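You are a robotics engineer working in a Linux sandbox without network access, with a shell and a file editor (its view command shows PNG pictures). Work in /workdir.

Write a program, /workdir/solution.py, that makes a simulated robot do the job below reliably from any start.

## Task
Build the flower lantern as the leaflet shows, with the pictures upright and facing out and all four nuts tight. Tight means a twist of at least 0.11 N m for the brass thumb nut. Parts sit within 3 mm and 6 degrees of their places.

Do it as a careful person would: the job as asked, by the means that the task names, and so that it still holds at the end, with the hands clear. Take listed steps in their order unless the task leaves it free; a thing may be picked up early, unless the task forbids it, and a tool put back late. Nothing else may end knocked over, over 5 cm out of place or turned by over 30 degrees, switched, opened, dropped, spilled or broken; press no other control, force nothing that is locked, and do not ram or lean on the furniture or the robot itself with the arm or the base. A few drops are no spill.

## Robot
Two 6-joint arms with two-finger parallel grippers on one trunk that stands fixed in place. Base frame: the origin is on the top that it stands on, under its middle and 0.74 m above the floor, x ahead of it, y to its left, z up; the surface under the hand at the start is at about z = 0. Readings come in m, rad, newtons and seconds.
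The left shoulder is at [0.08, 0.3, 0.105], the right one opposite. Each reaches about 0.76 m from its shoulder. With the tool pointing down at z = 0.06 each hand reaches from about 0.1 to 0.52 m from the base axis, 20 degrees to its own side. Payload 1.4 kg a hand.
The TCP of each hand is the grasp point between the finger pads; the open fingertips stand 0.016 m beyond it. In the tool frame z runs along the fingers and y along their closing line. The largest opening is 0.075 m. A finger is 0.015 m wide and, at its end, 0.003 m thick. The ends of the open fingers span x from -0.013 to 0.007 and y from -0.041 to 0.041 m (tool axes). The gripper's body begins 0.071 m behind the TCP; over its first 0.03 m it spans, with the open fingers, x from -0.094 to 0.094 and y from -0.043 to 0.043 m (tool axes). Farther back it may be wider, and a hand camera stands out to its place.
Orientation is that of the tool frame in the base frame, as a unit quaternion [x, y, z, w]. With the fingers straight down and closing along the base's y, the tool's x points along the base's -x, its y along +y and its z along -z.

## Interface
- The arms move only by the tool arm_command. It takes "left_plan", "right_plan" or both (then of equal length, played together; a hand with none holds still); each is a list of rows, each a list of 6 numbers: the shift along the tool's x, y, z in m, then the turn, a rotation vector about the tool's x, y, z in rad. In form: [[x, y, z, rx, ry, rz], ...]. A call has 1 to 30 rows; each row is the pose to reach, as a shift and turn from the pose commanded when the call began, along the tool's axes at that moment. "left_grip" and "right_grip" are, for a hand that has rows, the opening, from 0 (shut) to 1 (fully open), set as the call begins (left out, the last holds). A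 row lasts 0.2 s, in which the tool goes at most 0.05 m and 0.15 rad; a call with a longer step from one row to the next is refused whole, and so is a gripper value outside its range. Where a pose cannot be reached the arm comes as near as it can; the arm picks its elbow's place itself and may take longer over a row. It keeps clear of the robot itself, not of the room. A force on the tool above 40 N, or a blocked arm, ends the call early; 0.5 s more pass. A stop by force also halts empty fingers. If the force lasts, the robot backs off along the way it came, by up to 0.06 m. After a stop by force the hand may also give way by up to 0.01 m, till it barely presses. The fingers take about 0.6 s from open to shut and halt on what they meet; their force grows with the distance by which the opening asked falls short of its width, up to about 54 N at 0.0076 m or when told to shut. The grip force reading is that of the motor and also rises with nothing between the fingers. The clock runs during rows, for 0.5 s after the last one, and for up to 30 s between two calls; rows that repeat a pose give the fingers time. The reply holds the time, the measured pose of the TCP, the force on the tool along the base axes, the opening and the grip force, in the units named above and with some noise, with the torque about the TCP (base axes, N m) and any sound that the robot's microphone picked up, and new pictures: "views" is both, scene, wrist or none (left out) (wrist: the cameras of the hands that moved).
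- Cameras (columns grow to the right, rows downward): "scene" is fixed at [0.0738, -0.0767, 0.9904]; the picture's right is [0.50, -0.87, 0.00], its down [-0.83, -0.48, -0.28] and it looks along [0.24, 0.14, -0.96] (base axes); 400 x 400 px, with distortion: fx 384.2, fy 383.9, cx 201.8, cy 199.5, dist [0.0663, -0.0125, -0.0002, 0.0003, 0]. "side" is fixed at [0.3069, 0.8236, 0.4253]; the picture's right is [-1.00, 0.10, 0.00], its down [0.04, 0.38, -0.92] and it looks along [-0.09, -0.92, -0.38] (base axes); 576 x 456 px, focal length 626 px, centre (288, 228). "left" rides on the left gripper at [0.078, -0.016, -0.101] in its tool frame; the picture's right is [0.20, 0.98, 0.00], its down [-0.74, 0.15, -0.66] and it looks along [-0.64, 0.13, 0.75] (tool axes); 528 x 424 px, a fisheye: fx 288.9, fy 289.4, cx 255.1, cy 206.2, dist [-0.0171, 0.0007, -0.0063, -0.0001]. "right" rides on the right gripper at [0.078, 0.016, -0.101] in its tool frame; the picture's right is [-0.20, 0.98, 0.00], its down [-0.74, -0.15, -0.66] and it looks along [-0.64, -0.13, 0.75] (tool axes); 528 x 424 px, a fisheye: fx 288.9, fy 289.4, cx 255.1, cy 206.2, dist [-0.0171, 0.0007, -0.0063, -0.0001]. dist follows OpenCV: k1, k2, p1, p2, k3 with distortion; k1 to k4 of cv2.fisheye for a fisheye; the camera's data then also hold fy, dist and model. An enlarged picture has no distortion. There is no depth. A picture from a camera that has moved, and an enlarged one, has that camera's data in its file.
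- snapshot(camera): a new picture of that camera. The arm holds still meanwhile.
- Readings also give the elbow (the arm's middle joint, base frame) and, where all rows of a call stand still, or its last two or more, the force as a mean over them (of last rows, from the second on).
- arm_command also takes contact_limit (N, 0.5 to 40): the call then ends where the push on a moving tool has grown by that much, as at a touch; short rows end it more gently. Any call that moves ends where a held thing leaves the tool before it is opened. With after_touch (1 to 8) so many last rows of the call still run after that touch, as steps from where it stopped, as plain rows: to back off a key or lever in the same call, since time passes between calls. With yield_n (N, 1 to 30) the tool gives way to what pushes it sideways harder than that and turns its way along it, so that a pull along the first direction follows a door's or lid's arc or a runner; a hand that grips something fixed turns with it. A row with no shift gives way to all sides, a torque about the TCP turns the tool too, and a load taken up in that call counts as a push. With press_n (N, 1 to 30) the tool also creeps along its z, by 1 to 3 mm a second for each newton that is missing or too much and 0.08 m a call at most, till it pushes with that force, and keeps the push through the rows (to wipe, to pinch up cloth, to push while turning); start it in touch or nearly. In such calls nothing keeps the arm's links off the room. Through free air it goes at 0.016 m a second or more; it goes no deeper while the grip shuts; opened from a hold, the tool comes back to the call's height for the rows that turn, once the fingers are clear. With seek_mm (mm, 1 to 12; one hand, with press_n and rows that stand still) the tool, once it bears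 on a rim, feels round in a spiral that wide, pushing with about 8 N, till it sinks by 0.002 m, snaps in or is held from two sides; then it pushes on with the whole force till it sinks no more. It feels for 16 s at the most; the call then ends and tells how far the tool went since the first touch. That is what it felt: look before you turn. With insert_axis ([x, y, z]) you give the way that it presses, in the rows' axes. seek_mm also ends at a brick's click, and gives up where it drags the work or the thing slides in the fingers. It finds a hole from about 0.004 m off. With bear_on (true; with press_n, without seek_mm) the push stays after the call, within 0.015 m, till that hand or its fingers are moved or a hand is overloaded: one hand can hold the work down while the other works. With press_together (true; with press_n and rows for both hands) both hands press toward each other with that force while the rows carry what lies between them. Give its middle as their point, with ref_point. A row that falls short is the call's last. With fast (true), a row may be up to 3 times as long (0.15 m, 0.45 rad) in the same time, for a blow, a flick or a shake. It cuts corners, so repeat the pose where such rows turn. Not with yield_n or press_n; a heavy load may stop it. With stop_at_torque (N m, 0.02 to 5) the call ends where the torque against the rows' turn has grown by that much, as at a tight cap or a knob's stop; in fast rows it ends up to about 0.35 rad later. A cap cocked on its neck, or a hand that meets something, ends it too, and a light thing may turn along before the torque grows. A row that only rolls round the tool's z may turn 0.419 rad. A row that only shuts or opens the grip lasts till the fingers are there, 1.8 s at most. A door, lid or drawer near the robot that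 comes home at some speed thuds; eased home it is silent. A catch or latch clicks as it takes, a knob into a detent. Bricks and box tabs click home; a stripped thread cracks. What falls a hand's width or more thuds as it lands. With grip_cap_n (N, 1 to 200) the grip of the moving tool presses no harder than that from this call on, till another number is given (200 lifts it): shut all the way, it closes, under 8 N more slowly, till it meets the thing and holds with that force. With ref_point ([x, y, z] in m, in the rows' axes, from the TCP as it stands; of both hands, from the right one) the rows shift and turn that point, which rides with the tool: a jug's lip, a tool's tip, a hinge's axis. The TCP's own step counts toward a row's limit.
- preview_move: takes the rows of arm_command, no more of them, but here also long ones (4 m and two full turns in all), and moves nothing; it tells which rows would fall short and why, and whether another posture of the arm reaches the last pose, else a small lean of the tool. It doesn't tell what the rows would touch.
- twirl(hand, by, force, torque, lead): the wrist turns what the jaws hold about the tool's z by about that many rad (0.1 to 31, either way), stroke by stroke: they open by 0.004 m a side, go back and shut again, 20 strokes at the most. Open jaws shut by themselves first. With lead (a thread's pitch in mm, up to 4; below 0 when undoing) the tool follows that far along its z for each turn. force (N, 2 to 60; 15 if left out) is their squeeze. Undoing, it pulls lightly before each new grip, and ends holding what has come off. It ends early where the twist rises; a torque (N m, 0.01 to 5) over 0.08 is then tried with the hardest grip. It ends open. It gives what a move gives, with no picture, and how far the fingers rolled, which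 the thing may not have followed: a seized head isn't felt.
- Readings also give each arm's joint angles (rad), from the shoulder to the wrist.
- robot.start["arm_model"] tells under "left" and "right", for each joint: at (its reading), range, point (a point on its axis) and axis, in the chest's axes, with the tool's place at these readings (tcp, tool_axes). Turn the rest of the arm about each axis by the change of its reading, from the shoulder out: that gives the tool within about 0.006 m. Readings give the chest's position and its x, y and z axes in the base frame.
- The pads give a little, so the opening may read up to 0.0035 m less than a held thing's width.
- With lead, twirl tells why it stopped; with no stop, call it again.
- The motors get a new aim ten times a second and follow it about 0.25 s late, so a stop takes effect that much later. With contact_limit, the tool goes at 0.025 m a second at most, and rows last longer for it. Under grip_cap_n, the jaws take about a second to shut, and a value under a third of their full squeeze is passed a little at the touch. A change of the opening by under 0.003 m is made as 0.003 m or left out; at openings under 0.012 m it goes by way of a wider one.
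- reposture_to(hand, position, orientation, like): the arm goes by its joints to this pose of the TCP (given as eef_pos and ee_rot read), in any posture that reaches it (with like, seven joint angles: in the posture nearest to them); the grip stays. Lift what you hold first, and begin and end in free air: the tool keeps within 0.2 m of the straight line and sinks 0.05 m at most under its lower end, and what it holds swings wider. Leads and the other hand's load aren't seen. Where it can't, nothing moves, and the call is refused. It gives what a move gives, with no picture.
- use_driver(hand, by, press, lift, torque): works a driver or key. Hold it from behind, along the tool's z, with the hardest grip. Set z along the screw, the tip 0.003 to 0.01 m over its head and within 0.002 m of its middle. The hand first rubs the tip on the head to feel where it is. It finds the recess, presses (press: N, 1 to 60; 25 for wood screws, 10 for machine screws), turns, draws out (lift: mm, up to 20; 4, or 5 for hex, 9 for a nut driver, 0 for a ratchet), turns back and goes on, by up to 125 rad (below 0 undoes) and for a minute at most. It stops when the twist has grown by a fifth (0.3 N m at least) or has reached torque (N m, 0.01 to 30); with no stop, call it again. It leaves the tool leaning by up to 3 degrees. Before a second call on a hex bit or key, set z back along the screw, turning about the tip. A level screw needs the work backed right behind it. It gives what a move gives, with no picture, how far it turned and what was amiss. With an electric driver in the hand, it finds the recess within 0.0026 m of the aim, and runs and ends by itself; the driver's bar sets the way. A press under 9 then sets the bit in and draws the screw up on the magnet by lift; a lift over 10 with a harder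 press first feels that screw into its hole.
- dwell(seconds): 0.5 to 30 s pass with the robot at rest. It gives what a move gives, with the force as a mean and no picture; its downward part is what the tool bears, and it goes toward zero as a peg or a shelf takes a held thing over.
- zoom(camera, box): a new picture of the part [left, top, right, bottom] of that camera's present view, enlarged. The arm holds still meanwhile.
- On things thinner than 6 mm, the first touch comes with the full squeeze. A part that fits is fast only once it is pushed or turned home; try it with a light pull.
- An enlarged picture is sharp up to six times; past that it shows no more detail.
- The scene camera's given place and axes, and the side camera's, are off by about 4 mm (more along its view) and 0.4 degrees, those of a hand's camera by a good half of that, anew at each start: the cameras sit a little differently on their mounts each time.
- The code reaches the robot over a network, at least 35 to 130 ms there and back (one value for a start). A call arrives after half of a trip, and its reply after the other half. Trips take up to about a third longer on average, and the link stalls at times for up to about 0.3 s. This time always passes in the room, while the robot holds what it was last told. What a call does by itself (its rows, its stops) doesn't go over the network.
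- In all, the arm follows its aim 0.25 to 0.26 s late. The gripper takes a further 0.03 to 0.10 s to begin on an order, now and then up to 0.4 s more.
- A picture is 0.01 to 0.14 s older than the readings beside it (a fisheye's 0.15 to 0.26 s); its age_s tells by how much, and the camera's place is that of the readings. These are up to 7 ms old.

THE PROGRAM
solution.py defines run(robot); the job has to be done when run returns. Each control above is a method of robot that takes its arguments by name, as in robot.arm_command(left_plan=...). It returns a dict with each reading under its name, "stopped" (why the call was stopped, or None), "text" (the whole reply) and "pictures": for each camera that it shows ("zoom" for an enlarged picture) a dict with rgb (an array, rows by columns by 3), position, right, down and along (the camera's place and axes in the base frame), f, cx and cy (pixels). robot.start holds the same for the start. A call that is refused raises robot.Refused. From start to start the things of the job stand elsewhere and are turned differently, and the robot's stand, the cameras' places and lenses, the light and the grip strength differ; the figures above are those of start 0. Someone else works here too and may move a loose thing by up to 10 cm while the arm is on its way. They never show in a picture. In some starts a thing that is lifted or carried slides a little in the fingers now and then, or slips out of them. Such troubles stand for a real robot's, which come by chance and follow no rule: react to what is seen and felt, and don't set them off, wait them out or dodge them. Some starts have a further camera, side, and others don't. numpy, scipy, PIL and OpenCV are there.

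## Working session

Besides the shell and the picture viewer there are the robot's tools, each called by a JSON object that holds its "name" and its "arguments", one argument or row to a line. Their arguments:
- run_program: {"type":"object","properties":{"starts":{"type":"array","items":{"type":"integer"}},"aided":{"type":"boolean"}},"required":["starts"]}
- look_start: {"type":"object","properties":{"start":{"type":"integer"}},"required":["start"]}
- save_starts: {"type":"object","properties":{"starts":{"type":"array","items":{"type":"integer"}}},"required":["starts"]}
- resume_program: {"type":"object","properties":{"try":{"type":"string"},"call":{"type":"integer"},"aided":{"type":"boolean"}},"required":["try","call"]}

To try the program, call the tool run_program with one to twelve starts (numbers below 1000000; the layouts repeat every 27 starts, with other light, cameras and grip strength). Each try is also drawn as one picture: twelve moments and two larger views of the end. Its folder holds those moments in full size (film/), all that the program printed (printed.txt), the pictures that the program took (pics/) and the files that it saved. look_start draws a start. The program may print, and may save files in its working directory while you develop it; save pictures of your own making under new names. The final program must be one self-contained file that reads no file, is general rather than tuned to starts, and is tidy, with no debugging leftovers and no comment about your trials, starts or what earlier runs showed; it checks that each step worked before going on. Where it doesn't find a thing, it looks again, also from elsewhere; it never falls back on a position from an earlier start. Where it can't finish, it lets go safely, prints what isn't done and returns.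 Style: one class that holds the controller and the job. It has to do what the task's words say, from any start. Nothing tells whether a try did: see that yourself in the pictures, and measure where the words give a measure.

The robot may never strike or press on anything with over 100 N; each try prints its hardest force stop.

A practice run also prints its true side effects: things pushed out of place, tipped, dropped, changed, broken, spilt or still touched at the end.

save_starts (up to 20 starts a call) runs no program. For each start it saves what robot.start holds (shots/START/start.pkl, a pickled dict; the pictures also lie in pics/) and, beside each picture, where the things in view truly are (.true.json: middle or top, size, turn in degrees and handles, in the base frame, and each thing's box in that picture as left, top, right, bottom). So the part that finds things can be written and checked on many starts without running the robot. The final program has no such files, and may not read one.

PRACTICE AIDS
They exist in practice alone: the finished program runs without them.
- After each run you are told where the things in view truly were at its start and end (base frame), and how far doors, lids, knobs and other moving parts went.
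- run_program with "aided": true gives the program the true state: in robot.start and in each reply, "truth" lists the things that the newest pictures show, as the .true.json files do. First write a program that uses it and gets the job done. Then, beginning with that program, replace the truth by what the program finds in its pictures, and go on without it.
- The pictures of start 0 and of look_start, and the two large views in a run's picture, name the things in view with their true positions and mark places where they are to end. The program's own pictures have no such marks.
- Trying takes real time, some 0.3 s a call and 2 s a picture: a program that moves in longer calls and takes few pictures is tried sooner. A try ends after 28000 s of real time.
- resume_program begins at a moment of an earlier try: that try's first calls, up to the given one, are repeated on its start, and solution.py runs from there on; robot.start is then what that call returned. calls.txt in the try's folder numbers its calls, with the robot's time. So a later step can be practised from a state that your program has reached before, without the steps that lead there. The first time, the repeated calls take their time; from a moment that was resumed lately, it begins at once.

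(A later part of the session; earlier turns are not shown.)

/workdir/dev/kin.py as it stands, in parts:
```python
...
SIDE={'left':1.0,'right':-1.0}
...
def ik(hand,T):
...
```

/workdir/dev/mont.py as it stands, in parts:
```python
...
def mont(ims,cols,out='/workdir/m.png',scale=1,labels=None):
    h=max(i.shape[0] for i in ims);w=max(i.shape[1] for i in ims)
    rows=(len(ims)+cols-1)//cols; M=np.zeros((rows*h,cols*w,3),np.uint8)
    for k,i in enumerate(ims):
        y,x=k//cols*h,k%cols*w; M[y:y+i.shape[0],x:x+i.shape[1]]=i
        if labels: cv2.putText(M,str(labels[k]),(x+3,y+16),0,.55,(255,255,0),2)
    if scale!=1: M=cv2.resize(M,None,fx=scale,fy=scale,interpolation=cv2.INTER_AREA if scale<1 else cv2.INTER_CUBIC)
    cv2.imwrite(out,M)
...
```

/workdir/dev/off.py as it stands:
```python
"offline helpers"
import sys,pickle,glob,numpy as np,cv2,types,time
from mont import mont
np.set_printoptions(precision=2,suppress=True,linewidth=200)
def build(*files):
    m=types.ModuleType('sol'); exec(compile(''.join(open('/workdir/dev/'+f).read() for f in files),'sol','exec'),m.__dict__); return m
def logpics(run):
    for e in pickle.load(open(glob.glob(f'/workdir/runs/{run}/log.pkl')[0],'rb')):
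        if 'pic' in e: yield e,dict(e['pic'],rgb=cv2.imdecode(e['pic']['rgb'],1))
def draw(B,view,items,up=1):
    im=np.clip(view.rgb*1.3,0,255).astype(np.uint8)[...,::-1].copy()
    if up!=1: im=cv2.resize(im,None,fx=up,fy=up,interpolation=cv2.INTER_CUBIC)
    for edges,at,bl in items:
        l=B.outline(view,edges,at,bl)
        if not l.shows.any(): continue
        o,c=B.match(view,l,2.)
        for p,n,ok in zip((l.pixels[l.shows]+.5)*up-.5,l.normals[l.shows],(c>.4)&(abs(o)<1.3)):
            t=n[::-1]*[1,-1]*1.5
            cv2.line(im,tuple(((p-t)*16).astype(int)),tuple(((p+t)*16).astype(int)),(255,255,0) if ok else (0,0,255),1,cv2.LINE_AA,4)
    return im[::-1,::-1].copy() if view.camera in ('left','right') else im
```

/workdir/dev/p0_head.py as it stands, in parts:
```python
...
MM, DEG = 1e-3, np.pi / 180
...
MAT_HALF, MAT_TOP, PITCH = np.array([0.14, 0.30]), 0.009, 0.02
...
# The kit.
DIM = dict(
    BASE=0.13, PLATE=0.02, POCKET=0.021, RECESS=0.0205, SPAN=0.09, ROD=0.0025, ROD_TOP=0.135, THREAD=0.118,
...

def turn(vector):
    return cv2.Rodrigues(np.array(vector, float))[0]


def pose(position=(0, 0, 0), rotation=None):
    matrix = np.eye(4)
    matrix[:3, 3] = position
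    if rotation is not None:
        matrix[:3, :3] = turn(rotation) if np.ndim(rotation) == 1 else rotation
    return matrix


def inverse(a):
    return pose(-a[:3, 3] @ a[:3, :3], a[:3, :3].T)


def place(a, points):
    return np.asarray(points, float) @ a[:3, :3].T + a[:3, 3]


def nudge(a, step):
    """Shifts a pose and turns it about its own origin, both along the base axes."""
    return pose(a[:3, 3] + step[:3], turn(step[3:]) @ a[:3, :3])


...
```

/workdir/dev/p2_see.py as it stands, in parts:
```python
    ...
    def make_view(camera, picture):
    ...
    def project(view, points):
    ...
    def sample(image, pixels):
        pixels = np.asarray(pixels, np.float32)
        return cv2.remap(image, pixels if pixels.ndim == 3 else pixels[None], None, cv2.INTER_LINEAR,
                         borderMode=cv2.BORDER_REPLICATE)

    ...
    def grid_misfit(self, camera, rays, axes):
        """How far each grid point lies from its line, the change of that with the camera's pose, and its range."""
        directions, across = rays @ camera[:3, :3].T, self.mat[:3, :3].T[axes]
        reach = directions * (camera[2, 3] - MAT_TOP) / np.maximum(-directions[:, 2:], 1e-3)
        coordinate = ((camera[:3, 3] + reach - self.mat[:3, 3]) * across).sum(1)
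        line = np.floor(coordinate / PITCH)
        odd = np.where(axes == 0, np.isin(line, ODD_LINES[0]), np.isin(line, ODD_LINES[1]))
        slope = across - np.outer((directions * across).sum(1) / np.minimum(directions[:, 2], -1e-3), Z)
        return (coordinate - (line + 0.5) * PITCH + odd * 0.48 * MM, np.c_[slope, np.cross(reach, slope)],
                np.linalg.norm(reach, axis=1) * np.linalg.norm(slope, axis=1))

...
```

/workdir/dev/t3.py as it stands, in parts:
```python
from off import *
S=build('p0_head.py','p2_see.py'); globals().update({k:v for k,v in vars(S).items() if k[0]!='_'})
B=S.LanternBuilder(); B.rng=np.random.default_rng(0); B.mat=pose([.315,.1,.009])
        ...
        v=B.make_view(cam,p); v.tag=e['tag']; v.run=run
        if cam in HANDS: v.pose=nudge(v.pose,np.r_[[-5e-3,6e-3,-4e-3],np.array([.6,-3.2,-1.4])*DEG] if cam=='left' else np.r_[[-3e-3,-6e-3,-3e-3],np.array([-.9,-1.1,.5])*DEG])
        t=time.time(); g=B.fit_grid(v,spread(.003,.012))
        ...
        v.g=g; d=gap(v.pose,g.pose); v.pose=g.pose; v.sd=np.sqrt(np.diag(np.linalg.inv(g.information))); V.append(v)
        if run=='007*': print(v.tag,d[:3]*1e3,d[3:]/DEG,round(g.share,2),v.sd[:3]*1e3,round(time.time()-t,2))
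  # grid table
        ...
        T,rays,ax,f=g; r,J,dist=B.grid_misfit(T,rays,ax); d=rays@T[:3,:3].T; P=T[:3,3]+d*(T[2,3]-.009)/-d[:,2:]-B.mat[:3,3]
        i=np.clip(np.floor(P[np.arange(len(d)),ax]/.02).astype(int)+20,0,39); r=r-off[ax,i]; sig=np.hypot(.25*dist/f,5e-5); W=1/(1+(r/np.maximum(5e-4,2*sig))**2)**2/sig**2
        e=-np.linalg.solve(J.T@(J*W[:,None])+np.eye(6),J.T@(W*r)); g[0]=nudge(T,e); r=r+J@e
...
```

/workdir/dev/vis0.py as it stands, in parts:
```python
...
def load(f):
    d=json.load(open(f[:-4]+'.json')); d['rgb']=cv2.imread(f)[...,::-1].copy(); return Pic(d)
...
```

View /workdir/m.png

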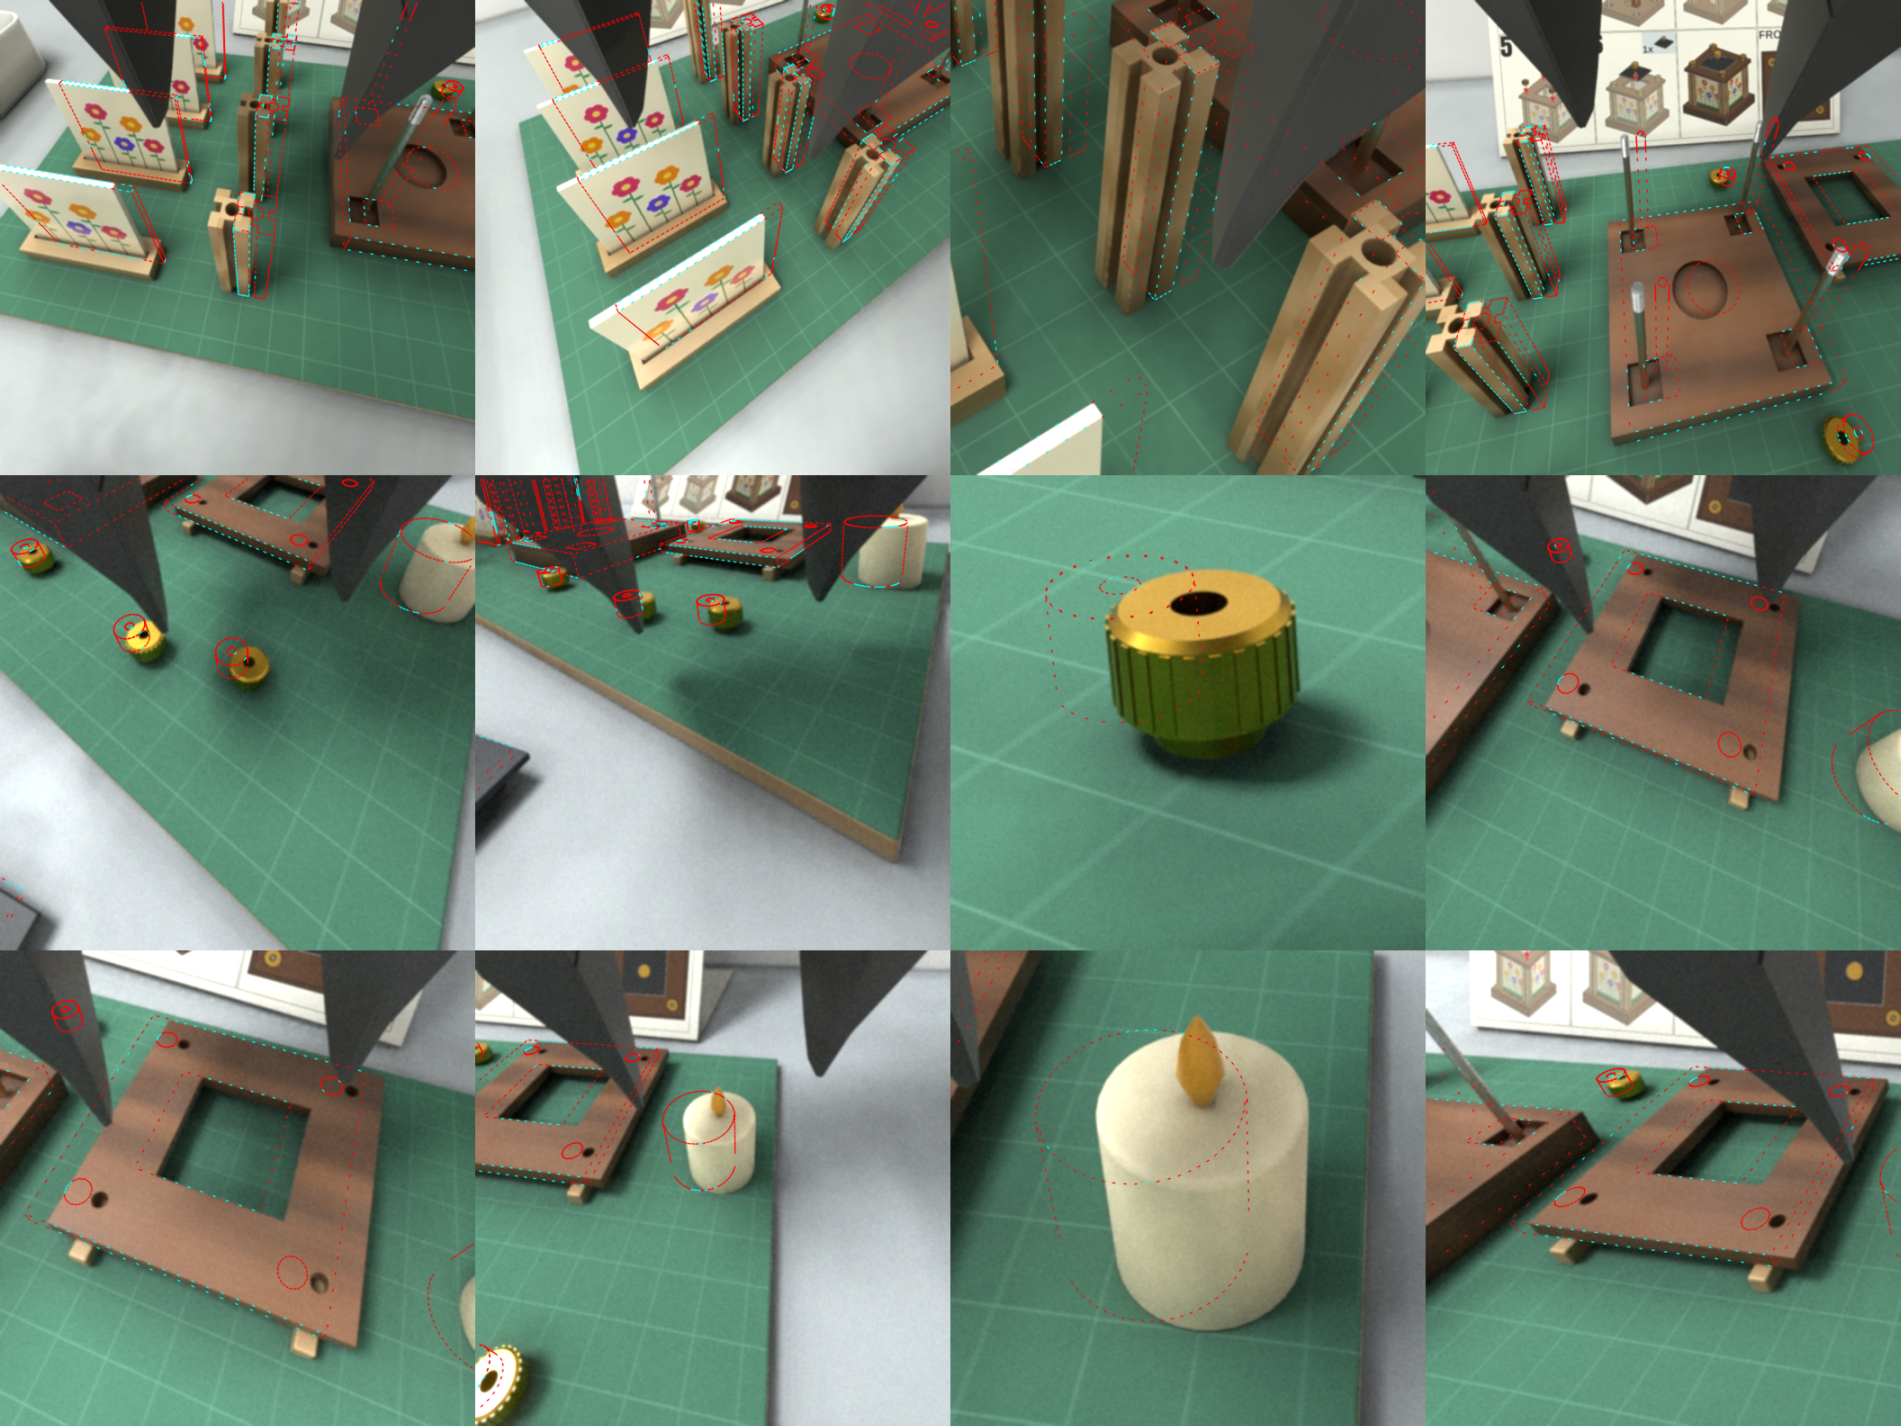

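```bash
cd /workdir/dev; python3 - <<'E'
import re
s=open('p2_see.py').read()
s=s.replace("""        coordinate = ((camera[:3, 3] + reach - self.mat[:3, 3]) * across).sum(1)
""","""        coordinate = ((camera[:3, 3] + reach - self.mat[:3, 3]) * across).sum(1) + axes * PITCH / 2
""")
open('p2_see.py','w').write(s)
s=open('t3.py').read()
s=s.replace("[-5e-3,6e-3,-4e-3]","[-5e-3,-4e-3,-4e-3]").replace("[-3e-3,-6e-3,-3e-3]","[-3e-3,4e-3,-3e-3]").replace("np.floor(P[np.arange(len(d)),ax]/.02)","np.floor(P[np.arange(len(d)),ax]/.02+ax*.5)")
s=s.replace("if run=='007*': print","if 0: print")
open('t3.py','w').write(s)
E
sed -i 's/^ODD_LINES = .*/ODD_LINES = ([-1, 6], [])/' p0_head.py; time python3 t3.py | tail -1; sed -i "s/^print(len(V).*/print(len(V))/" t4.py
```

```text
{-15: -0.13, -14: -0.39, -13: -0.35, -12: -0.05, -11: -0.02, -10: 0.0, -9: 0.04, -8: 0.07, -7: 0.11, -6: 0.13, -5: 0.15, -4: 0.21, -3: 0.15, -2: 0.12, -1: -0.5, 0: 0.09, 1: -0.54, 2: 0.05, 3: -0.58, 4: 0.01, 5: -0.01, 6: -0.05, 7: -0.07, 8: -0.54, 9: -0.11, 10: -0.13, 11: -0.16, 12: -0.19, 13: -0.48, 14: -0.46, 15: -0.42}
real	0m31.566s
user	0m41.222s
sys	0m3.571s
```

```bash
cd /workdir/dev; sed -i 's/^ODD_LINES = .*/ODD_LINES = ([-1, 6], [-14, -13, -1, 1, 3, 8, 13, 14])/' p0_head.py; python3 t3.py | tail -1; time python3 t4.py | sed 's/np.float64//g'
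```

```text
{-15: -0.22, -14: 0.02, -13: 0.06, -12: -0.12, -11: -0.09, -10: -0.06, -9: -0.02, -8: 0.02, -7: 0.06, -6: 0.08, -5: 0.11, -4: 0.17, -3: 0.11, -2: 0.09, -1: -0.05, 0: 0.06, 1: -0.08, 2: 0.03, 3: -0.11, 4: -0.01, 5: -0.03, 6: -0.05, 7: -0.07, 8: -0.07, 9: -0.11, 10: -0.13, 11: -0.16, 12: -0.17, 13: 0.02, 14: 0.04, 15: -0.41}
114
base 111 0.8 {'BASE': ((130.08), 0.01), 'PLATE': ((21.8), 0.01), 'POCKET': ((19.22), 0.01), 'RECESS': ((20.13), 0.01), 'SPAN': ((90.0), 0.01), 'ROD': ((2.33), 0.0), 'ROD_TOP': ((135.16), 0.01)}
    [314.79  99.75   9.  ] -0.01 0.0
post 307 0.75 {'POST': ((17.99), 0.0), 'POST_H': ((101.85), 0.0), 'GROOVE': ((4.43), 0.01), 'CORE': ((10.04), 0.01), 'BORE': ((3.04), 0.01)}
    [218.74 224.82   9.  ] 0.13 0.0
    [282.75 224.8    9.  ] 0.01 0.0
    [346.76 224.81   9.  ] 0.05 0.0
    [410.75 224.8    9.  ] 0.03 0.0
panel 217 0.59 {'PANEL': ((78.9), 0.02), 'PANEL_T': ((3.18), 0.01), 'PANEL_H': ((95.06), 0.05)}
    [218.84 324.75   8.83] 90.01 3.0
    [282.75 324.75   8.74] 90.02 3.1
    [346.86 324.74   8.83] 90.0 2.99
    [411.14 324.82   8.93] 89.85 2.74
frame 98 0.89 {'FRAME': ((120.17), 0.01), 'FRAME_T': ((7.72), 0.02), 'WINDOW': ((55.91), 0.01), 'HOLE': ((3.15), 0.01)}
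    [374.76 -60.25  18.12] -0.0 0.0
nut 253 0.77 {'NUT': ((9.12), 0.0), 'NUT_H': ((14.03), 0.01), 'NUT_FLAT': ((8.07), 0.0), 'NUT_CH': ((12.65), 0.01), 'COLLAR_H': ((4.13), 0.02), 'NUT_BORE': ((2.53), 0.0)}
    [421.9   51.77   9.  ] 23.22 0.0
    [ 239.7  -116.35    9.  ] -7.48 0.0
    [228.71  39.72   9.  ] -1.86 0.0
    [223.69 -65.31   9.  ] -1.49 0.0
candle 51 0.87 {'CANDLE': ((19.14), 0.01), 'CANDLE_H': ((41.21), 0.02)}
    [ 343.97 -179.34    9.  ] 0.59 0.0
roof 15 0.68 {'ROOF': ((65.55), 0.03), 'EAVES': ((9.64), 0.04), 'LIP_H': ((5.67), 0.11), 'KNOB': ((8.06), 0.02), 'ROOF_H': ((41.12), 0.06)}
    [ 99.1  -82.19   0.  ] 14.62 0.0
real	0m56.813s
user	0m56.721s
sys	0m0.588s
```

View /workdir/m.png

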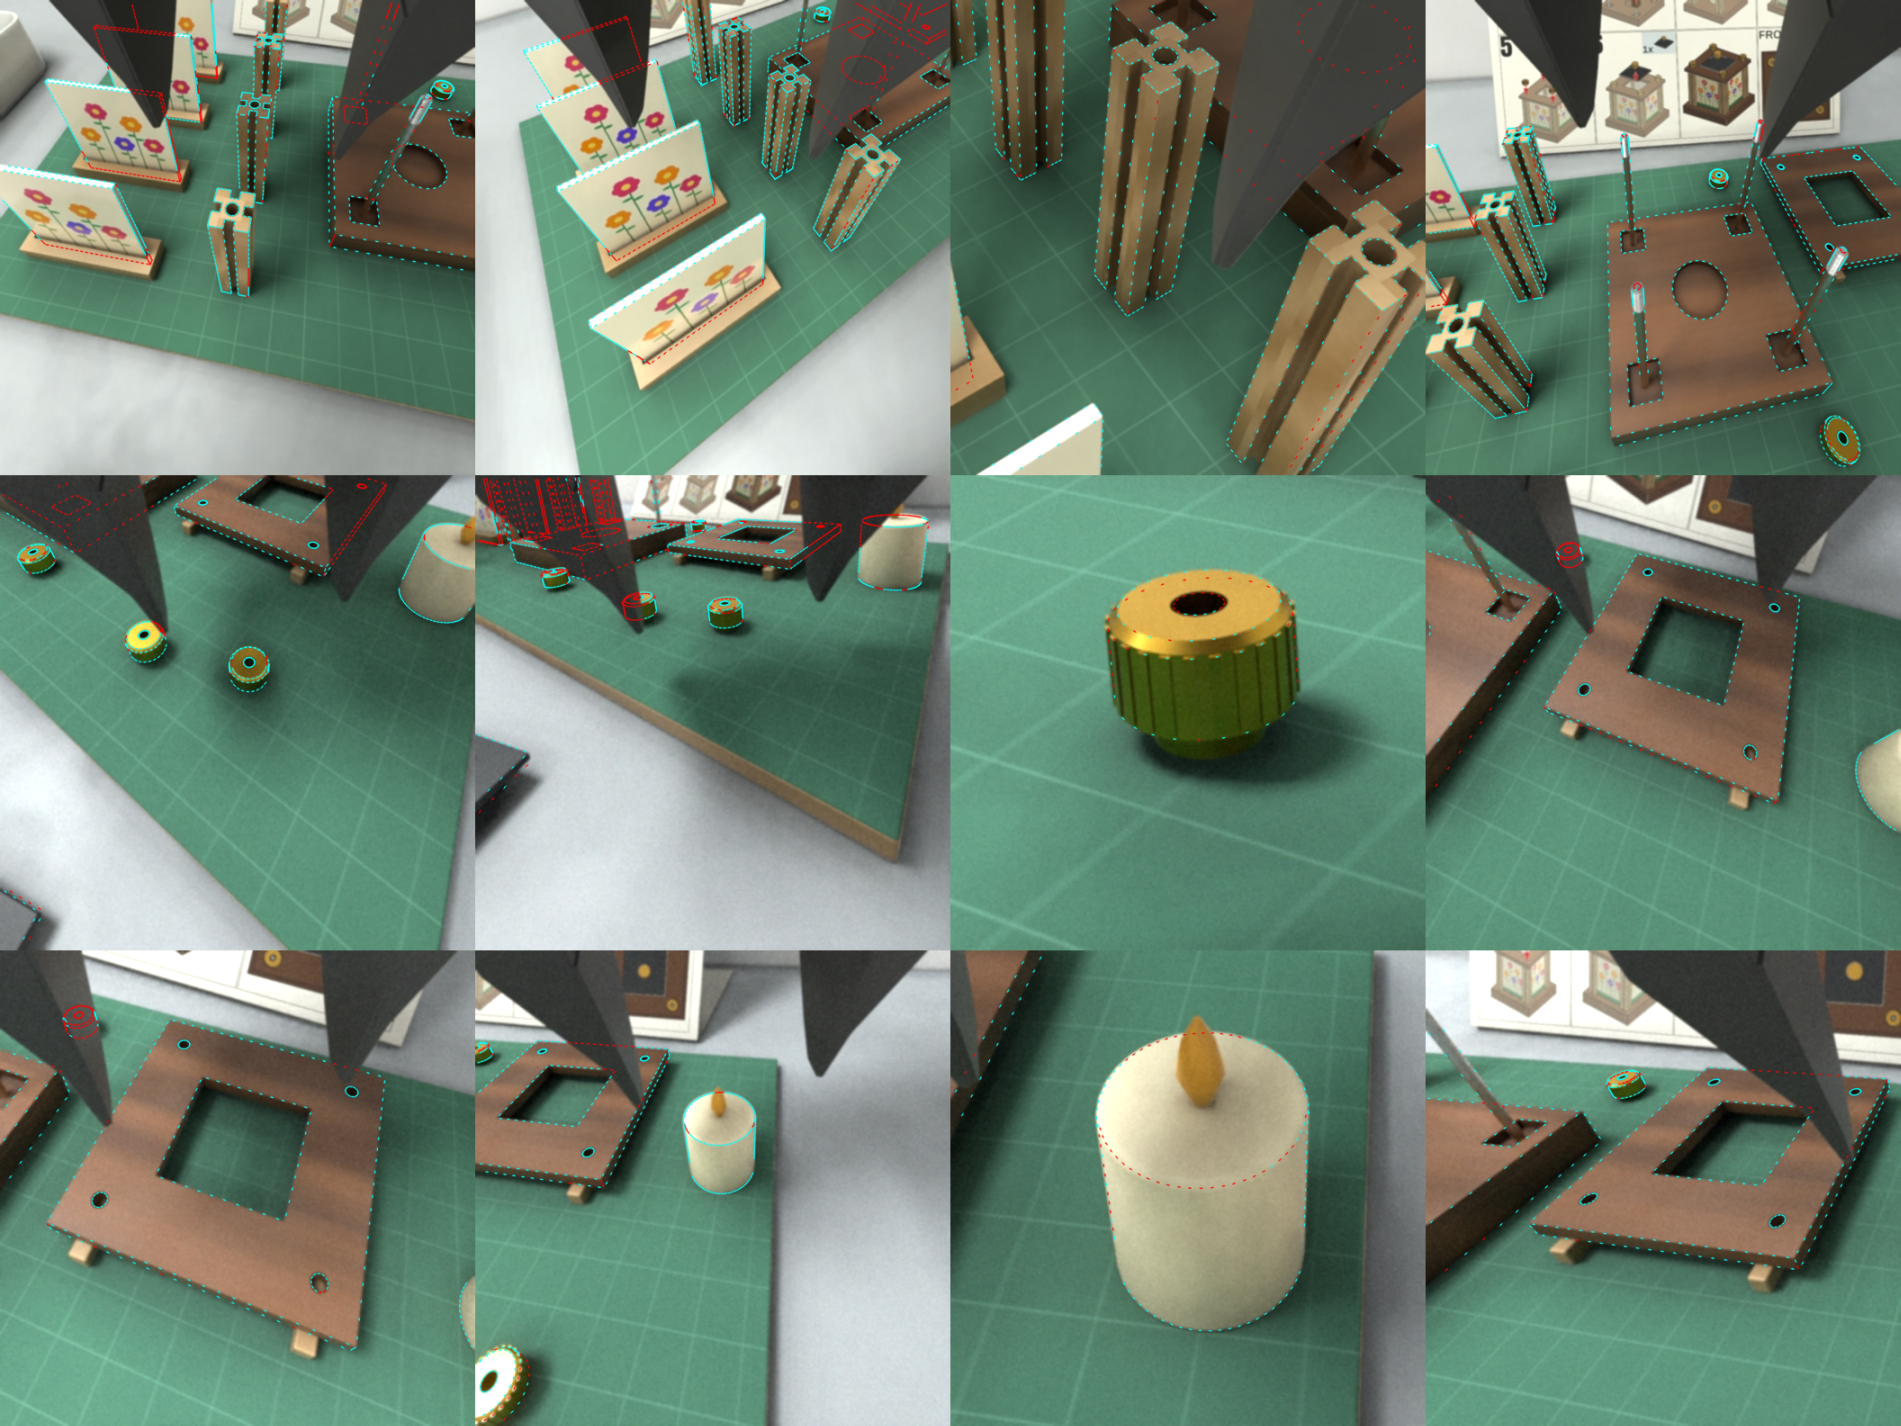

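```bash
cd /workdir/dev; python3 - <<'E'
s=open('p0_head.py').read()
a=s.index('DIM = dict('); b=s.index('def turn(')
s=s[:a]+'''BASE, PLATE, POCKET, POCKET_FLOOR, RECESS, RECESS_FLOOR = 0.13, 0.0219, 0.0192, 0.016, 0.0201, 0.018
SPAN, ROD, THREAD, ROD_TOP = 0.09, 0.00235, 0.118, 0.135
POST, POST_H, GROOVE, CORE, BORE = 0.018, 0.102, 0.0044, 0.01, 0.003
PANEL, PANEL_T, PANEL_H = 0.079, 0.0031, 0.095
FRAME, FRAME_T, WINDOW, HOLE = 0.1201, 0.0079, 0.056, 0.00315
NUT, NUT_H, NUT_FLAT, NUT_CH, NUT_BORE, COLLAR, COLLAR_H = 0.0091, 0.014, 0.008, 0.0127, 0.0025, 0.005, 0.004
CANDLE, CANDLE_H = 0.0191, 0.0412
ROOF, LIP, LIP_H, EAVES, KNOB, KNOB_FOOT, ROOF_H = 0.0657, 0.054, 0.006, 0.0096, 0.008, 0.029, 0.041


'''+s[b:]
open('p0_head.py','w').write(s)
s=open('p2_see.py').read()
s=s.replace("+ odd * 0.48 * MM,","+ (odd - 0.5) * 0.48 * MM,")
open('p2_see.py','w').write(s)
E
cat e1.py e2.py | head -60; ls ../runs
cat > t5.py <<'E'
from kin import *; import pickle,glob,sys
np.set_printoptions(precision=1,suppress=True,linewidth=200)
L=pickle.load(open(glob.glob(f'/workdir/runs/{sys.argv[1]}/log.pkl')[0],'rb')); prev={}
for e in L:
    if e['name']!='arm_command': continue
    for h in SIDE:
        r=e['r']; M=pose(Rot.from_quat(r[h+'_ee_rot']).as_matrix(),r[h+'_eef_pos']); qc=ik(h,e['cmd'][h]); qm=ik(h,M)
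        if h in prev and abs(qc-prev[h][0]).max()>1e-6 and h=='left': print(e['n'],e['tag'][:5],'dcmd',(qc-prev[h][0])*1e3,'err',(qm-qc)*1e3,'xyz',(M[:3,3]-e['cmd'][h][:3,3])*1e3)
        prev[h]=qc,qm
E
python3 t5.py 005_start3 | tail -32
```

```text
import os
def run(robot):
    print(os.getcwd(),os.listdir('.'),os.path.exists('/workdir/dev/kin.py'),os.cpu_count())
    b=Bot(robot); D=np.radians
    T=b.cmd['left'].copy(); T[2,3]+=.03; b.go('left',T)
    r=b.repo('left',tool([.33,.3,.22],0,D(25))); print(r['text'])
    r=b.repo('right',tool([.30,-.2,.22],D(25),D(25)))
    for h in SIDE:
        T0=b.cmd[h].copy()
        for ax in range(3):
            for d in [2,4,6,8,10,12,14,16,14,12,10,8,6,4,2,0,-2,-4,-6,-8,0]:
                T=T0.copy(); T[ax,3]+=d/1000; b.go(h,T,tag=f'{h} {ax} {d}')
        r=b.call('dwell',seconds=2);r=b.call('dwell',seconds=10)
    print(r['text'])
    for p,az,t in [([.25,.16,.2],-30,20),([.22,.25,.2],0,25),([.2,.22,.17],0,15)]:
        r=b.go('left',tool(p,D(az),D(t)),hold=2,views='both')
        for box in ([130,30,390,240],[200,100,330,205]): r=b.call('zoom',camera='left',box=box)
    print(r['text'])
    for p,az,t in [([.3,-.03,.2],45,20),([.24,-.1,.08],30,10),([.35,-.06,.13],30,0)]:
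        r=b.go('right',tool(p,D(az),D(t)),hold=2,views='both')
        for box in ([130,30,390,240],[200,100,330,205]): r=b.call('zoom',camera='right',box=box)
    print(robot.preview_move(left_plan=[[0,0,-.2,0,0,0]]))
    b.save()
def run(robot):
    b=Bot(robot); D=np.radians; rng=np.random.default_rng(1)
    park={h:tool([.25,.42*s,.24],D(30*s),D(30)) for h,s in SIDE.items()}
    for h in SIDE:
        T=b.cmd[h].copy(); T[2,3]=.15; T[0,3]-=.02; b.go(h,T); b.repo(h,tool([.33,.3*SIDE[h],.22],0,D(25))); b.jgo(h,park[h])
    for box in ([100,100,300,300],[130,130,270,270]): b.zoom('scene',box,'scene')
    for h,s in SIDE.items():
        n=0
        while n<26:
            p=np.array([rng.uniform(.18,.38),rng.uniform(-.05,.3) if s>0 else rng.uniform(-.2,.12),rng.uniform(.185,.25)])
            az=np.arctan2(.1-p[1],.40-p[0])+rng.uniform(-.9,.9); T=tool(p,az,D(rng.uniform(8,32)))@pose(Rx(rng.uniform(-.2,.2)),0)
            if margin(ik(h,T))<.04: continue
            n+=1; b.jgo(h,T,hold=1)
            b.zoom(h,[130,0,390,200],h)
            if n%5==0:
                for i in range(4): b.zoom(h,[130,0,390,200],h+'rep')
        b.jgo(h,park[h])
    b.save()
003_start3
004_start3
005_start3
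005_start30
005_start57
005_start84
006_start3
007_start3
3  dcmd [-579.7 -763.4  419.4 -211.   -20.6  -51.4] err [ 9.  -3.4 -0.9 -5.6 10.1 15.5] xyz [ 1.3 -0.4  1.4]
9  dcmd [673.  154.8  38.7  57.7  31.  -45. ] err [-5.5 -4.8 -3.2 -0.9 -7.8 -3.5] xyz [0.3 0.  1.8]
11  dcmd [ 508.6  347.4 -403.5 -122.9  -73.2  -18.3] err [ -0.  -11.   11.9   0.7   4.8   2.9] xyz [-2.2  2.4 -0. ]
13  dcmd [-180.9 -359.7  365.5  247.6   38.4 -228.7] err [  5.5  -0.    3.1 -12.   -3.1   4.2] xyz [ 1.5 -2.7 -0.7]
15  dcmd [ 556.5  217.7 -281.9 -104.6  169.7 1177.9] err [ -1.7   6.  -11.3  10.6  -4.6  -7.9] xyz [-0.3  0.4  0.9]
17  dcmd [ -203.7  -335.1   345.9   -25.1  -348.  -1003.3] err [ 5.1  7.1 -7.6  3.   4.8  4.1] xyz [ 0.4 -1.   0.5]
23  dcmd [-282.   604.4 -601.2   21.6  -78.2 -131.8] err [ 3.5 -2.6  4.4 -3.   1.2  1.8] xyz [-0.8 -0.9 -0.2]
25  dcmd [ -87.4 -163.7  120.    63.7   90.8 -518.3] err [ 3.5  3.3 -2.8 -2.8 -1.9  3.2] xyz [ 0.6 -1.9 -0.1]
27  dcmd [ 252.3  106.7   64.9   -1.9  409.7 1154.8] err [-2.4 -2.8  1.  -6.6 -5.6 -5.9] xyz [ 0.9 -0.6  0.5]
29  dcmd [-228.6 -437.7  380.5 -120.2  -37.6 -241.2] err [ 3.9 -6.4  8.3  2.9  7.4 -1.1] xyz [-2.2  1.4 -0.9]
31  dcmd [ 533.2   98.6  -70.7  141.7  134.5 1491.5] err [-3.5 -4.2  8.9 -6.  -4.8  0.1] xyz [-0.2  0.4 -1.3]
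37  dcmd [ -83.   -89.7  164.7 -285.3   95.4 -958.8] err [-2.5  6.9 -2.9 -0.3 -3.3 -2.9] xyz [ 0.8 -0.6 -0.9]
39  dcmd [-478.4  -61.9    0.4  164.7 -500.9 -978.2] err [10.8 -2.6  1.7 -5.2  9.9  6.5] xyz [ 0.3 -1.1  0.2]
41  dcmd [-194.3  340.2 -433.7  144.3 -328.7 -903.3] err [  2.8 -10.8  11.9  -8.1   7.8   3.9] xyz [-1.2  0.7 -0.1]
43  dcmd [ 981.3   10.4   91.   -34.7  760.4 2846. ] err [-7.6 -2.6  0.  -4.9 -6.9 -8.4] xyz [1.3 0.  0.8]
45  dcmd [ -945.5  -168.7    99.8  -327.8  -400.  -2009.5] err [-1.4  9.8 -8.4  2.1  0.1 -1.2] xyz [ 2.   0.  -0.4]
51  dcmd [374.8   8.   66.6 310.8 200.9 236.1] err [ -1.    2.8  -0.1 -11.1  -2.6   1.8] xyz [ 2.2 -1.9 -0.7]
53  dcmd [ -237.8   204.   -191.3   -62.3  -437.8 -1175.4] err [ 2.8 -5.   8.6 -4.4  2.4  3.1] xyz [-1.2 -0.1 -0.8]
55  dcmd [  71.9 -334.2  371.7 -308.9  318.9 1701.7] err [-4.4  1.5 -1.2  0.5 -5.9 -3.5] xyz [0.3 0.3 0. ]
57  dcmd [-274.4  162.  -263.9  388.5   24.7 -811.4] err [ 2.3 -3.3  9.8 -8.  -2.9  2. ] xyz [-0.1 -1.1 -1.7]
59  dcmd [ 549.3 -107.    32.8  -14.6   71.3  912.5] err [  2.6   6.7 -10.    4.4  -4.9   1.4] xyz [-0.1 -1.9  1.1]
65  dcmd [-173.  -183.3  202.3   51.8  170.3  224.2] err [ 1.5  1.5 -6.7 -1.6 -4.6 -2.9] xyz [ 0.8 -1.6  1.4]
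67  dcmd [ 288.5  318.6 -306.1  -51.1 -265.5  163.8] err [-4.5 -1.5  6.4 -1.3  3.4 -2.7] xyz [ 0.9  1.8 -1.4]
69  dcmd [-765.9 -178.1  236.2 -238.4 -286.8 -993.7] err [ 5.3  3.6 -0.6  0.3 12.1  7.3] xyz [ 0.3  0.2 -1. ]
71  dcmd [ 393.9  211.3 -142.5 -133.    11.8   29. ] err [-4.5 -6.  10.3  2.9 -0.1 -4.4] xyz [-1.7  2.8 -1.7]
73  dcmd [ 432.8   40.9 -180.1  421.4  374.9  482.4] err [ 2.7 -2.7  3.9 -6.4  0.1 -4.6] xyz [-0.  -0.8 -0.2]
79  dcmd [-573.  -425.9  363.1 -224.3 -174.8 -670.2] err [20.8 -0.  -3.7  5.4 15.8 14.9] xyz [-1.7 -2.2  0.7]
81  dcmd [-908.6   19.8  -69.2   41.    28.8  267.1] err [ -2.7  -3.4  12.7 -10.7   1.3  -7.1] xyz [-0.1  1.3 -2.3]
```

```bash
cd /workdir/dev; cat > t5.py <<'E'
from kin import *; import pickle,glob,sys
np.set_printoptions(precision=1,suppress=True,linewidth=200)
L=pickle.load(open(glob.glob(f'/workdir/runs/{sys.argv[1]}/log.pkl')[0],'rb')); prev={}
f=lambda v:' '.join(f'{x:5.1f}' for x in v)
for e in L:
    if e['name']!='arm_command': continue
    for h in SIDE:
        r=e['r']; M=pose(Rot.from_quat(r[h+'_ee_rot']).as_matrix(),r[h+'_eef_pos']); qc=ik(h,e['cmd'][h]); qm=ik(h,M)
        if h in prev and abs(qc-prev[h][0]).max()>1e-6 and h=='left': print(e['tag'][5:].ljust(5),'err',f((qm-qc)*1e3),'|xyz',f((M[:3,3]-e['cmd'][h][:3,3])*1e3),'|rot',f(Rot.from_matrix(M[:3,:3]@e['cmd'][h][:3,:3].T).as_rotvec()*1e3))
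        prev[h]=qc,qm
print(r['left_ee_rot'],r['left_eef_pos'],r['text'][:900])
E
python3 t5.py 004_start3 | sed -n '2,22p;44,64p;68,90p'
```

```text
0 4   err   7.4  -2.0  -0.4   5.6   0.3   3.2 |xyz  -1.5  -2.1   0.3 |rot  -1.1   3.1  -4.3
0 6   err   1.9  -2.9   3.1   6.8  -1.2   2.1 |xyz  -2.4  -0.8  -0.6 |rot  -2.0   7.0  -0.4
0 8   err   2.3  -7.0   6.2   5.9  -1.0   2.5 |xyz  -3.1  -0.9  -0.4 |rot  -2.0   5.1  -0.4
0 10  err   2.3  -5.0   5.3   8.7  -1.4   0.6 |xyz  -3.4  -0.9  -0.8 |rot  -1.5   9.0  -2.4
0 12  err   1.5  -4.3   6.5   4.8  -1.8  -0.2 |xyz  -2.6  -0.7  -1.1 |rot  -1.5   7.0  -2.4
0 14  err   6.1  -5.2   7.7   4.5   1.7   1.6 |xyz  -2.8  -1.5  -1.2 |rot   0.9   7.0  -3.9
0 16  err   1.9  -2.8   4.8   5.0  -1.6   0.2 |xyz  -2.2  -0.8  -1.0 |rot  -1.5   7.0  -2.4
0 14  err   0.6   3.4  -0.5   4.1  -1.7   1.0 |xyz  -0.5  -0.5  -1.0 |rot  -2.0   7.0  -0.4
0 12  err   1.9   2.2  -1.2  -0.3  -1.6   0.2 |xyz   0.5  -0.8  -0.2 |rot  -1.5   0.7  -2.4
0 10  err   2.3   3.3  -2.1  -0.4  -1.4   0.5 |xyz   0.8  -0.9  -0.2 |rot  -1.5   0.7  -2.4
0 8   err   0.2   2.2   0.1  -1.6  -1.9   0.6 |xyz   0.6  -0.4  -0.5 |rot  -2.0   0.7  -0.4
0 6   err   1.0   1.9  -1.7  -1.4  -1.5   1.4 |xyz   0.8  -0.6   0.1 |rot  -2.0  -1.2  -0.4
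0 4   err   0.8   0.3  -0.7  -2.8   0.3   0.7 |xyz   0.8  -0.2   0.3 |rot   0.0  -3.2   0.0
0 2   err   2.1   2.1   0.7  -4.1   0.5  -0.0 |xyz   1.1  -0.5  -0.5 |rot   0.4  -1.2  -2.0
0 0   err  -0.6   2.8  -3.5  -2.4  -2.2  -0.1 |xyz   1.4  -0.2   0.5 |rot  -2.0  -3.2  -0.4
0 -2  err   2.2   2.9   1.0  -5.1   0.5  -0.0 |xyz   1.4  -0.5  -0.7 |rot   0.4  -1.2  -2.0
0 -4  err   1.3   0.7   1.7  -7.5   0.1  -0.8 |xyz   1.6  -0.3  -0.2 |rot   0.4  -5.1  -2.0
0 -6  err   3.5   5.5  -3.8  -6.8   1.0   1.2 |xyz   2.8  -0.8   0.2 |rot   0.4  -5.1  -2.0
0 -8  err   1.8   5.0  -5.1  -5.1   0.3  -0.3 |xyz   2.5  -0.4   0.6 |rot   0.4  -5.1  -2.0
0 0   err   3.5  -1.7   5.6   1.2   0.6  -0.8 |xyz  -1.3  -0.8  -1.3 |rot   0.9   5.1  -3.9
1 2   err   2.7  -1.5   5.9   0.7   2.7   0.1 |xyz  -1.2  -0.3  -1.4 |rot   2.4   5.1  -1.5
2 4   err   1.6  -0.9   5.0  -7.3   4.6   0.6 |xyz   0.9   0.3  -0.8 |rot   3.9  -3.2   0.9
2 6   err   1.6  -2.0   5.9  -7.1   4.6   0.6 |xyz   0.6   0.3  -0.8 |rot   3.9  -3.2   0.9
2 8   err   4.4  -3.8   7.4  -6.7   3.4   1.6 |xyz   0.1  -0.7  -0.8 |rot   2.4  -3.2  -1.5
2 10  err   1.3  -3.3   7.4  -7.3   4.0  -1.7 |xyz   0.3   0.4  -0.9 |rot   4.3  -3.2  -1.1
2 12  err   2.7  -4.1   9.7  -6.9   2.7   0.1 |xyz  -0.2  -0.3  -1.4 |rot   2.4  -1.2  -1.5
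2 14  err   2.0  -7.0  10.2  -8.3   4.8   1.0 |xyz  -0.3   0.2  -0.7 |rot   3.9  -5.1   0.9
2 16  err   4.0  -3.6   7.3  -6.9   3.2   1.2 |xyz   0.2  -0.6  -0.8 |rot   2.4  -3.2  -1.5
2 14  err   3.2  -2.5   1.6  -2.3   2.9   0.5 |xyz   0.0  -0.4   0.3 |rot   2.4  -3.2  -1.5
2 12  err   1.5   1.9  -0.7   1.9   2.1  -1.0 |xyz  -0.1   0.0  -0.4 |rot   2.4   3.1  -1.5
2 10  err  -0.2   0.1   2.2   0.9   1.4  -2.5 |xyz  -0.5   0.4  -0.7 |rot   2.4   3.1  -1.5
2 8   err   0.2   3.6  -1.6   1.1   1.6  -2.2 |xyz   0.4   0.3  -0.5 |rot   2.4   3.1  -1.5
2 6   err   1.5   3.3  -1.3   1.2   2.1  -1.0 |xyz   0.3   0.0  -0.5 |rot   2.4   3.1  -1.5
2 4   err   1.5   4.8  -6.0   4.3   2.1  -1.0 |xyz   0.4   0.0   0.3 |rot   2.4   3.1  -1.5
2 2   err   1.2   5.3  -3.9   3.7   4.4   0.2 |xyz   0.3   0.4  -0.4 |rot   3.9   5.1   0.9
2 0   err   0.4   5.0  -5.7   3.8   3.7  -2.4 |xyz   0.5   0.6   0.2 |rot   4.3   3.1  -1.1
2 -2  err   0.4   5.0  -6.2   6.2   3.7  -2.4 |xyz   0.0   0.6   0.2 |rot   4.3   5.1  -1.1
2 -4  err   0.0   4.6  -3.2   3.8   3.5  -2.8 |xyz   0.1   0.7  -0.4 |rot   4.3   5.1  -1.1
2 -6  err  -0.6   1.2  -2.2   4.1   1.3  -2.9 |xyz  -0.5   0.5   0.1 |rot   2.4   3.1  -1.5
2 -8  err   2.7   4.1  -5.8   4.7   2.7   0.1 |xyz   0.2  -0.3   0.4 |rot   2.4   3.1  -1.5
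2 0   err  -0.1  -6.5   7.4  -6.0   3.9  -0.9 |xyz  -0.4   0.7  -0.2 |rot   3.9  -5.1   0.9
      err   1.9  -2.0  -4.6   5.4  -1.5  -0.2 |xyz  -1.0  -0.1   1.5 |rot  -1.8  -0.2  -2.6
left_eef_pos: [0.2018, 0.2199, 0.1714]
left_ee_rot: [0.0, 0.991, 0.0, 0.134]
left_contact_force: [0.6, 1.1, 0.0]
left_mean force: [0.14, 0.14, 0.33]
left_torque: [0.02, 0.0, -0.01]
left_opening: 0.075
left_finger_force: 0.0
left_joint angles: [0.52, -0.459, 0.0, 1.974, 1.393, 1.703, 0.504]
left_elbow: [-0.0239, 0.3479, 0.3418]
right_eef_pos: [0.3487, -0.0602, 0.1309]
right_ee_rot: [-0.256, 0.967, 0.0, 0.004]
right_contact_force: [-1.9, -1.3, -0.7]
right_mean force: [-2.52, -1.7, -1.22]
right_torque: [0.01, 0.0, -0.04]
right_opening: 0.075
right_finger_force: 0.1
right_joint angles: [0.675, 0.602, 0.0, 1.014, 1.518, 1.574, 0.157]
right_elbow: [0.1922, -0.1937, 0.3228]
right joints allow a turn about the tool's z of: [1.92, -2.269]
chest position: [0.0, -0.0001, 0.1049]
chest axes: [[1.0, 0.0, 0.0], [0.0, 1.0, 0.0], [0.0, 0.0, 1.0]]
```

```bash
cd /workdir/dev; cat > t6.py <<'E'
from t3 import *
from scipy.spatial.transform import Rotation as Rot
L=list(logpics('007*')); ims=[]
for i,ax,off,rng in ((3,0,.01,((-.13,.12),(-.26,.03))),(4,0,.003,((-.06,.03),(-.06,.03))),(9,1,.0,((-.125,.125),(-.26,.03))),(7,1,.007,((-.045,.045),(-.06,.03)))):
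    e,p=L[i]; v=B.make_view('side',p); r=e['r']; T=pose(r['left_eef_pos'],Rot.from_quat(r['left_ee_rot']).as_matrix())
    C=pose([.078,-.016,-.101]); T=nudge(T@C,np.r_[-5e-3,-4e-3,-4e-3,np.array([.6,-3.2,-1.4])*DEG])@inverse(C)
    n=760; a=np.linspace(*rng[0],int(n*np.ptp(rng[0])/np.ptp(rng[1]))); z=np.linspace(*rng[1],n); A,Zz=np.meshgrid(a,z); P=np.zeros(A.shape+(3,)); P[...,ax]=A; P[...,1-ax]=off; P[...,2]=Zz
    im=np.clip(255*(B.sample(v.rgb,B.project(v,place(T,P)))/255)**.55,0,255).astype(np.uint8)[...,::-1].copy(); st=.02 if rng[1][0]<-.1 else .01
    for t in np.arange(-.3,.3,st):
        x=int((t-a[0])/(a[1]-a[0])); y=int((t-z[0])/(z[1]-z[0])); o=im.copy(); cv2.line(o,(x,0),(x,n),(0,255,255),1); cv2.line(o,(0,y),(n,y),(0,255,255),1); im=cv2.addWeighted(im,.6,o,.4,0)
        cv2.putText(im,f'{t*1e3:.0f}',(x,12),0,.4,(0,0,255)); cv2.putText(im,f'{t*1e3:.0f}',(0,y),0,.4,(0,0,255))
    ims.append(im)
mont(ims,2)
E
python3 t6.py
```

```text
(no output)
```

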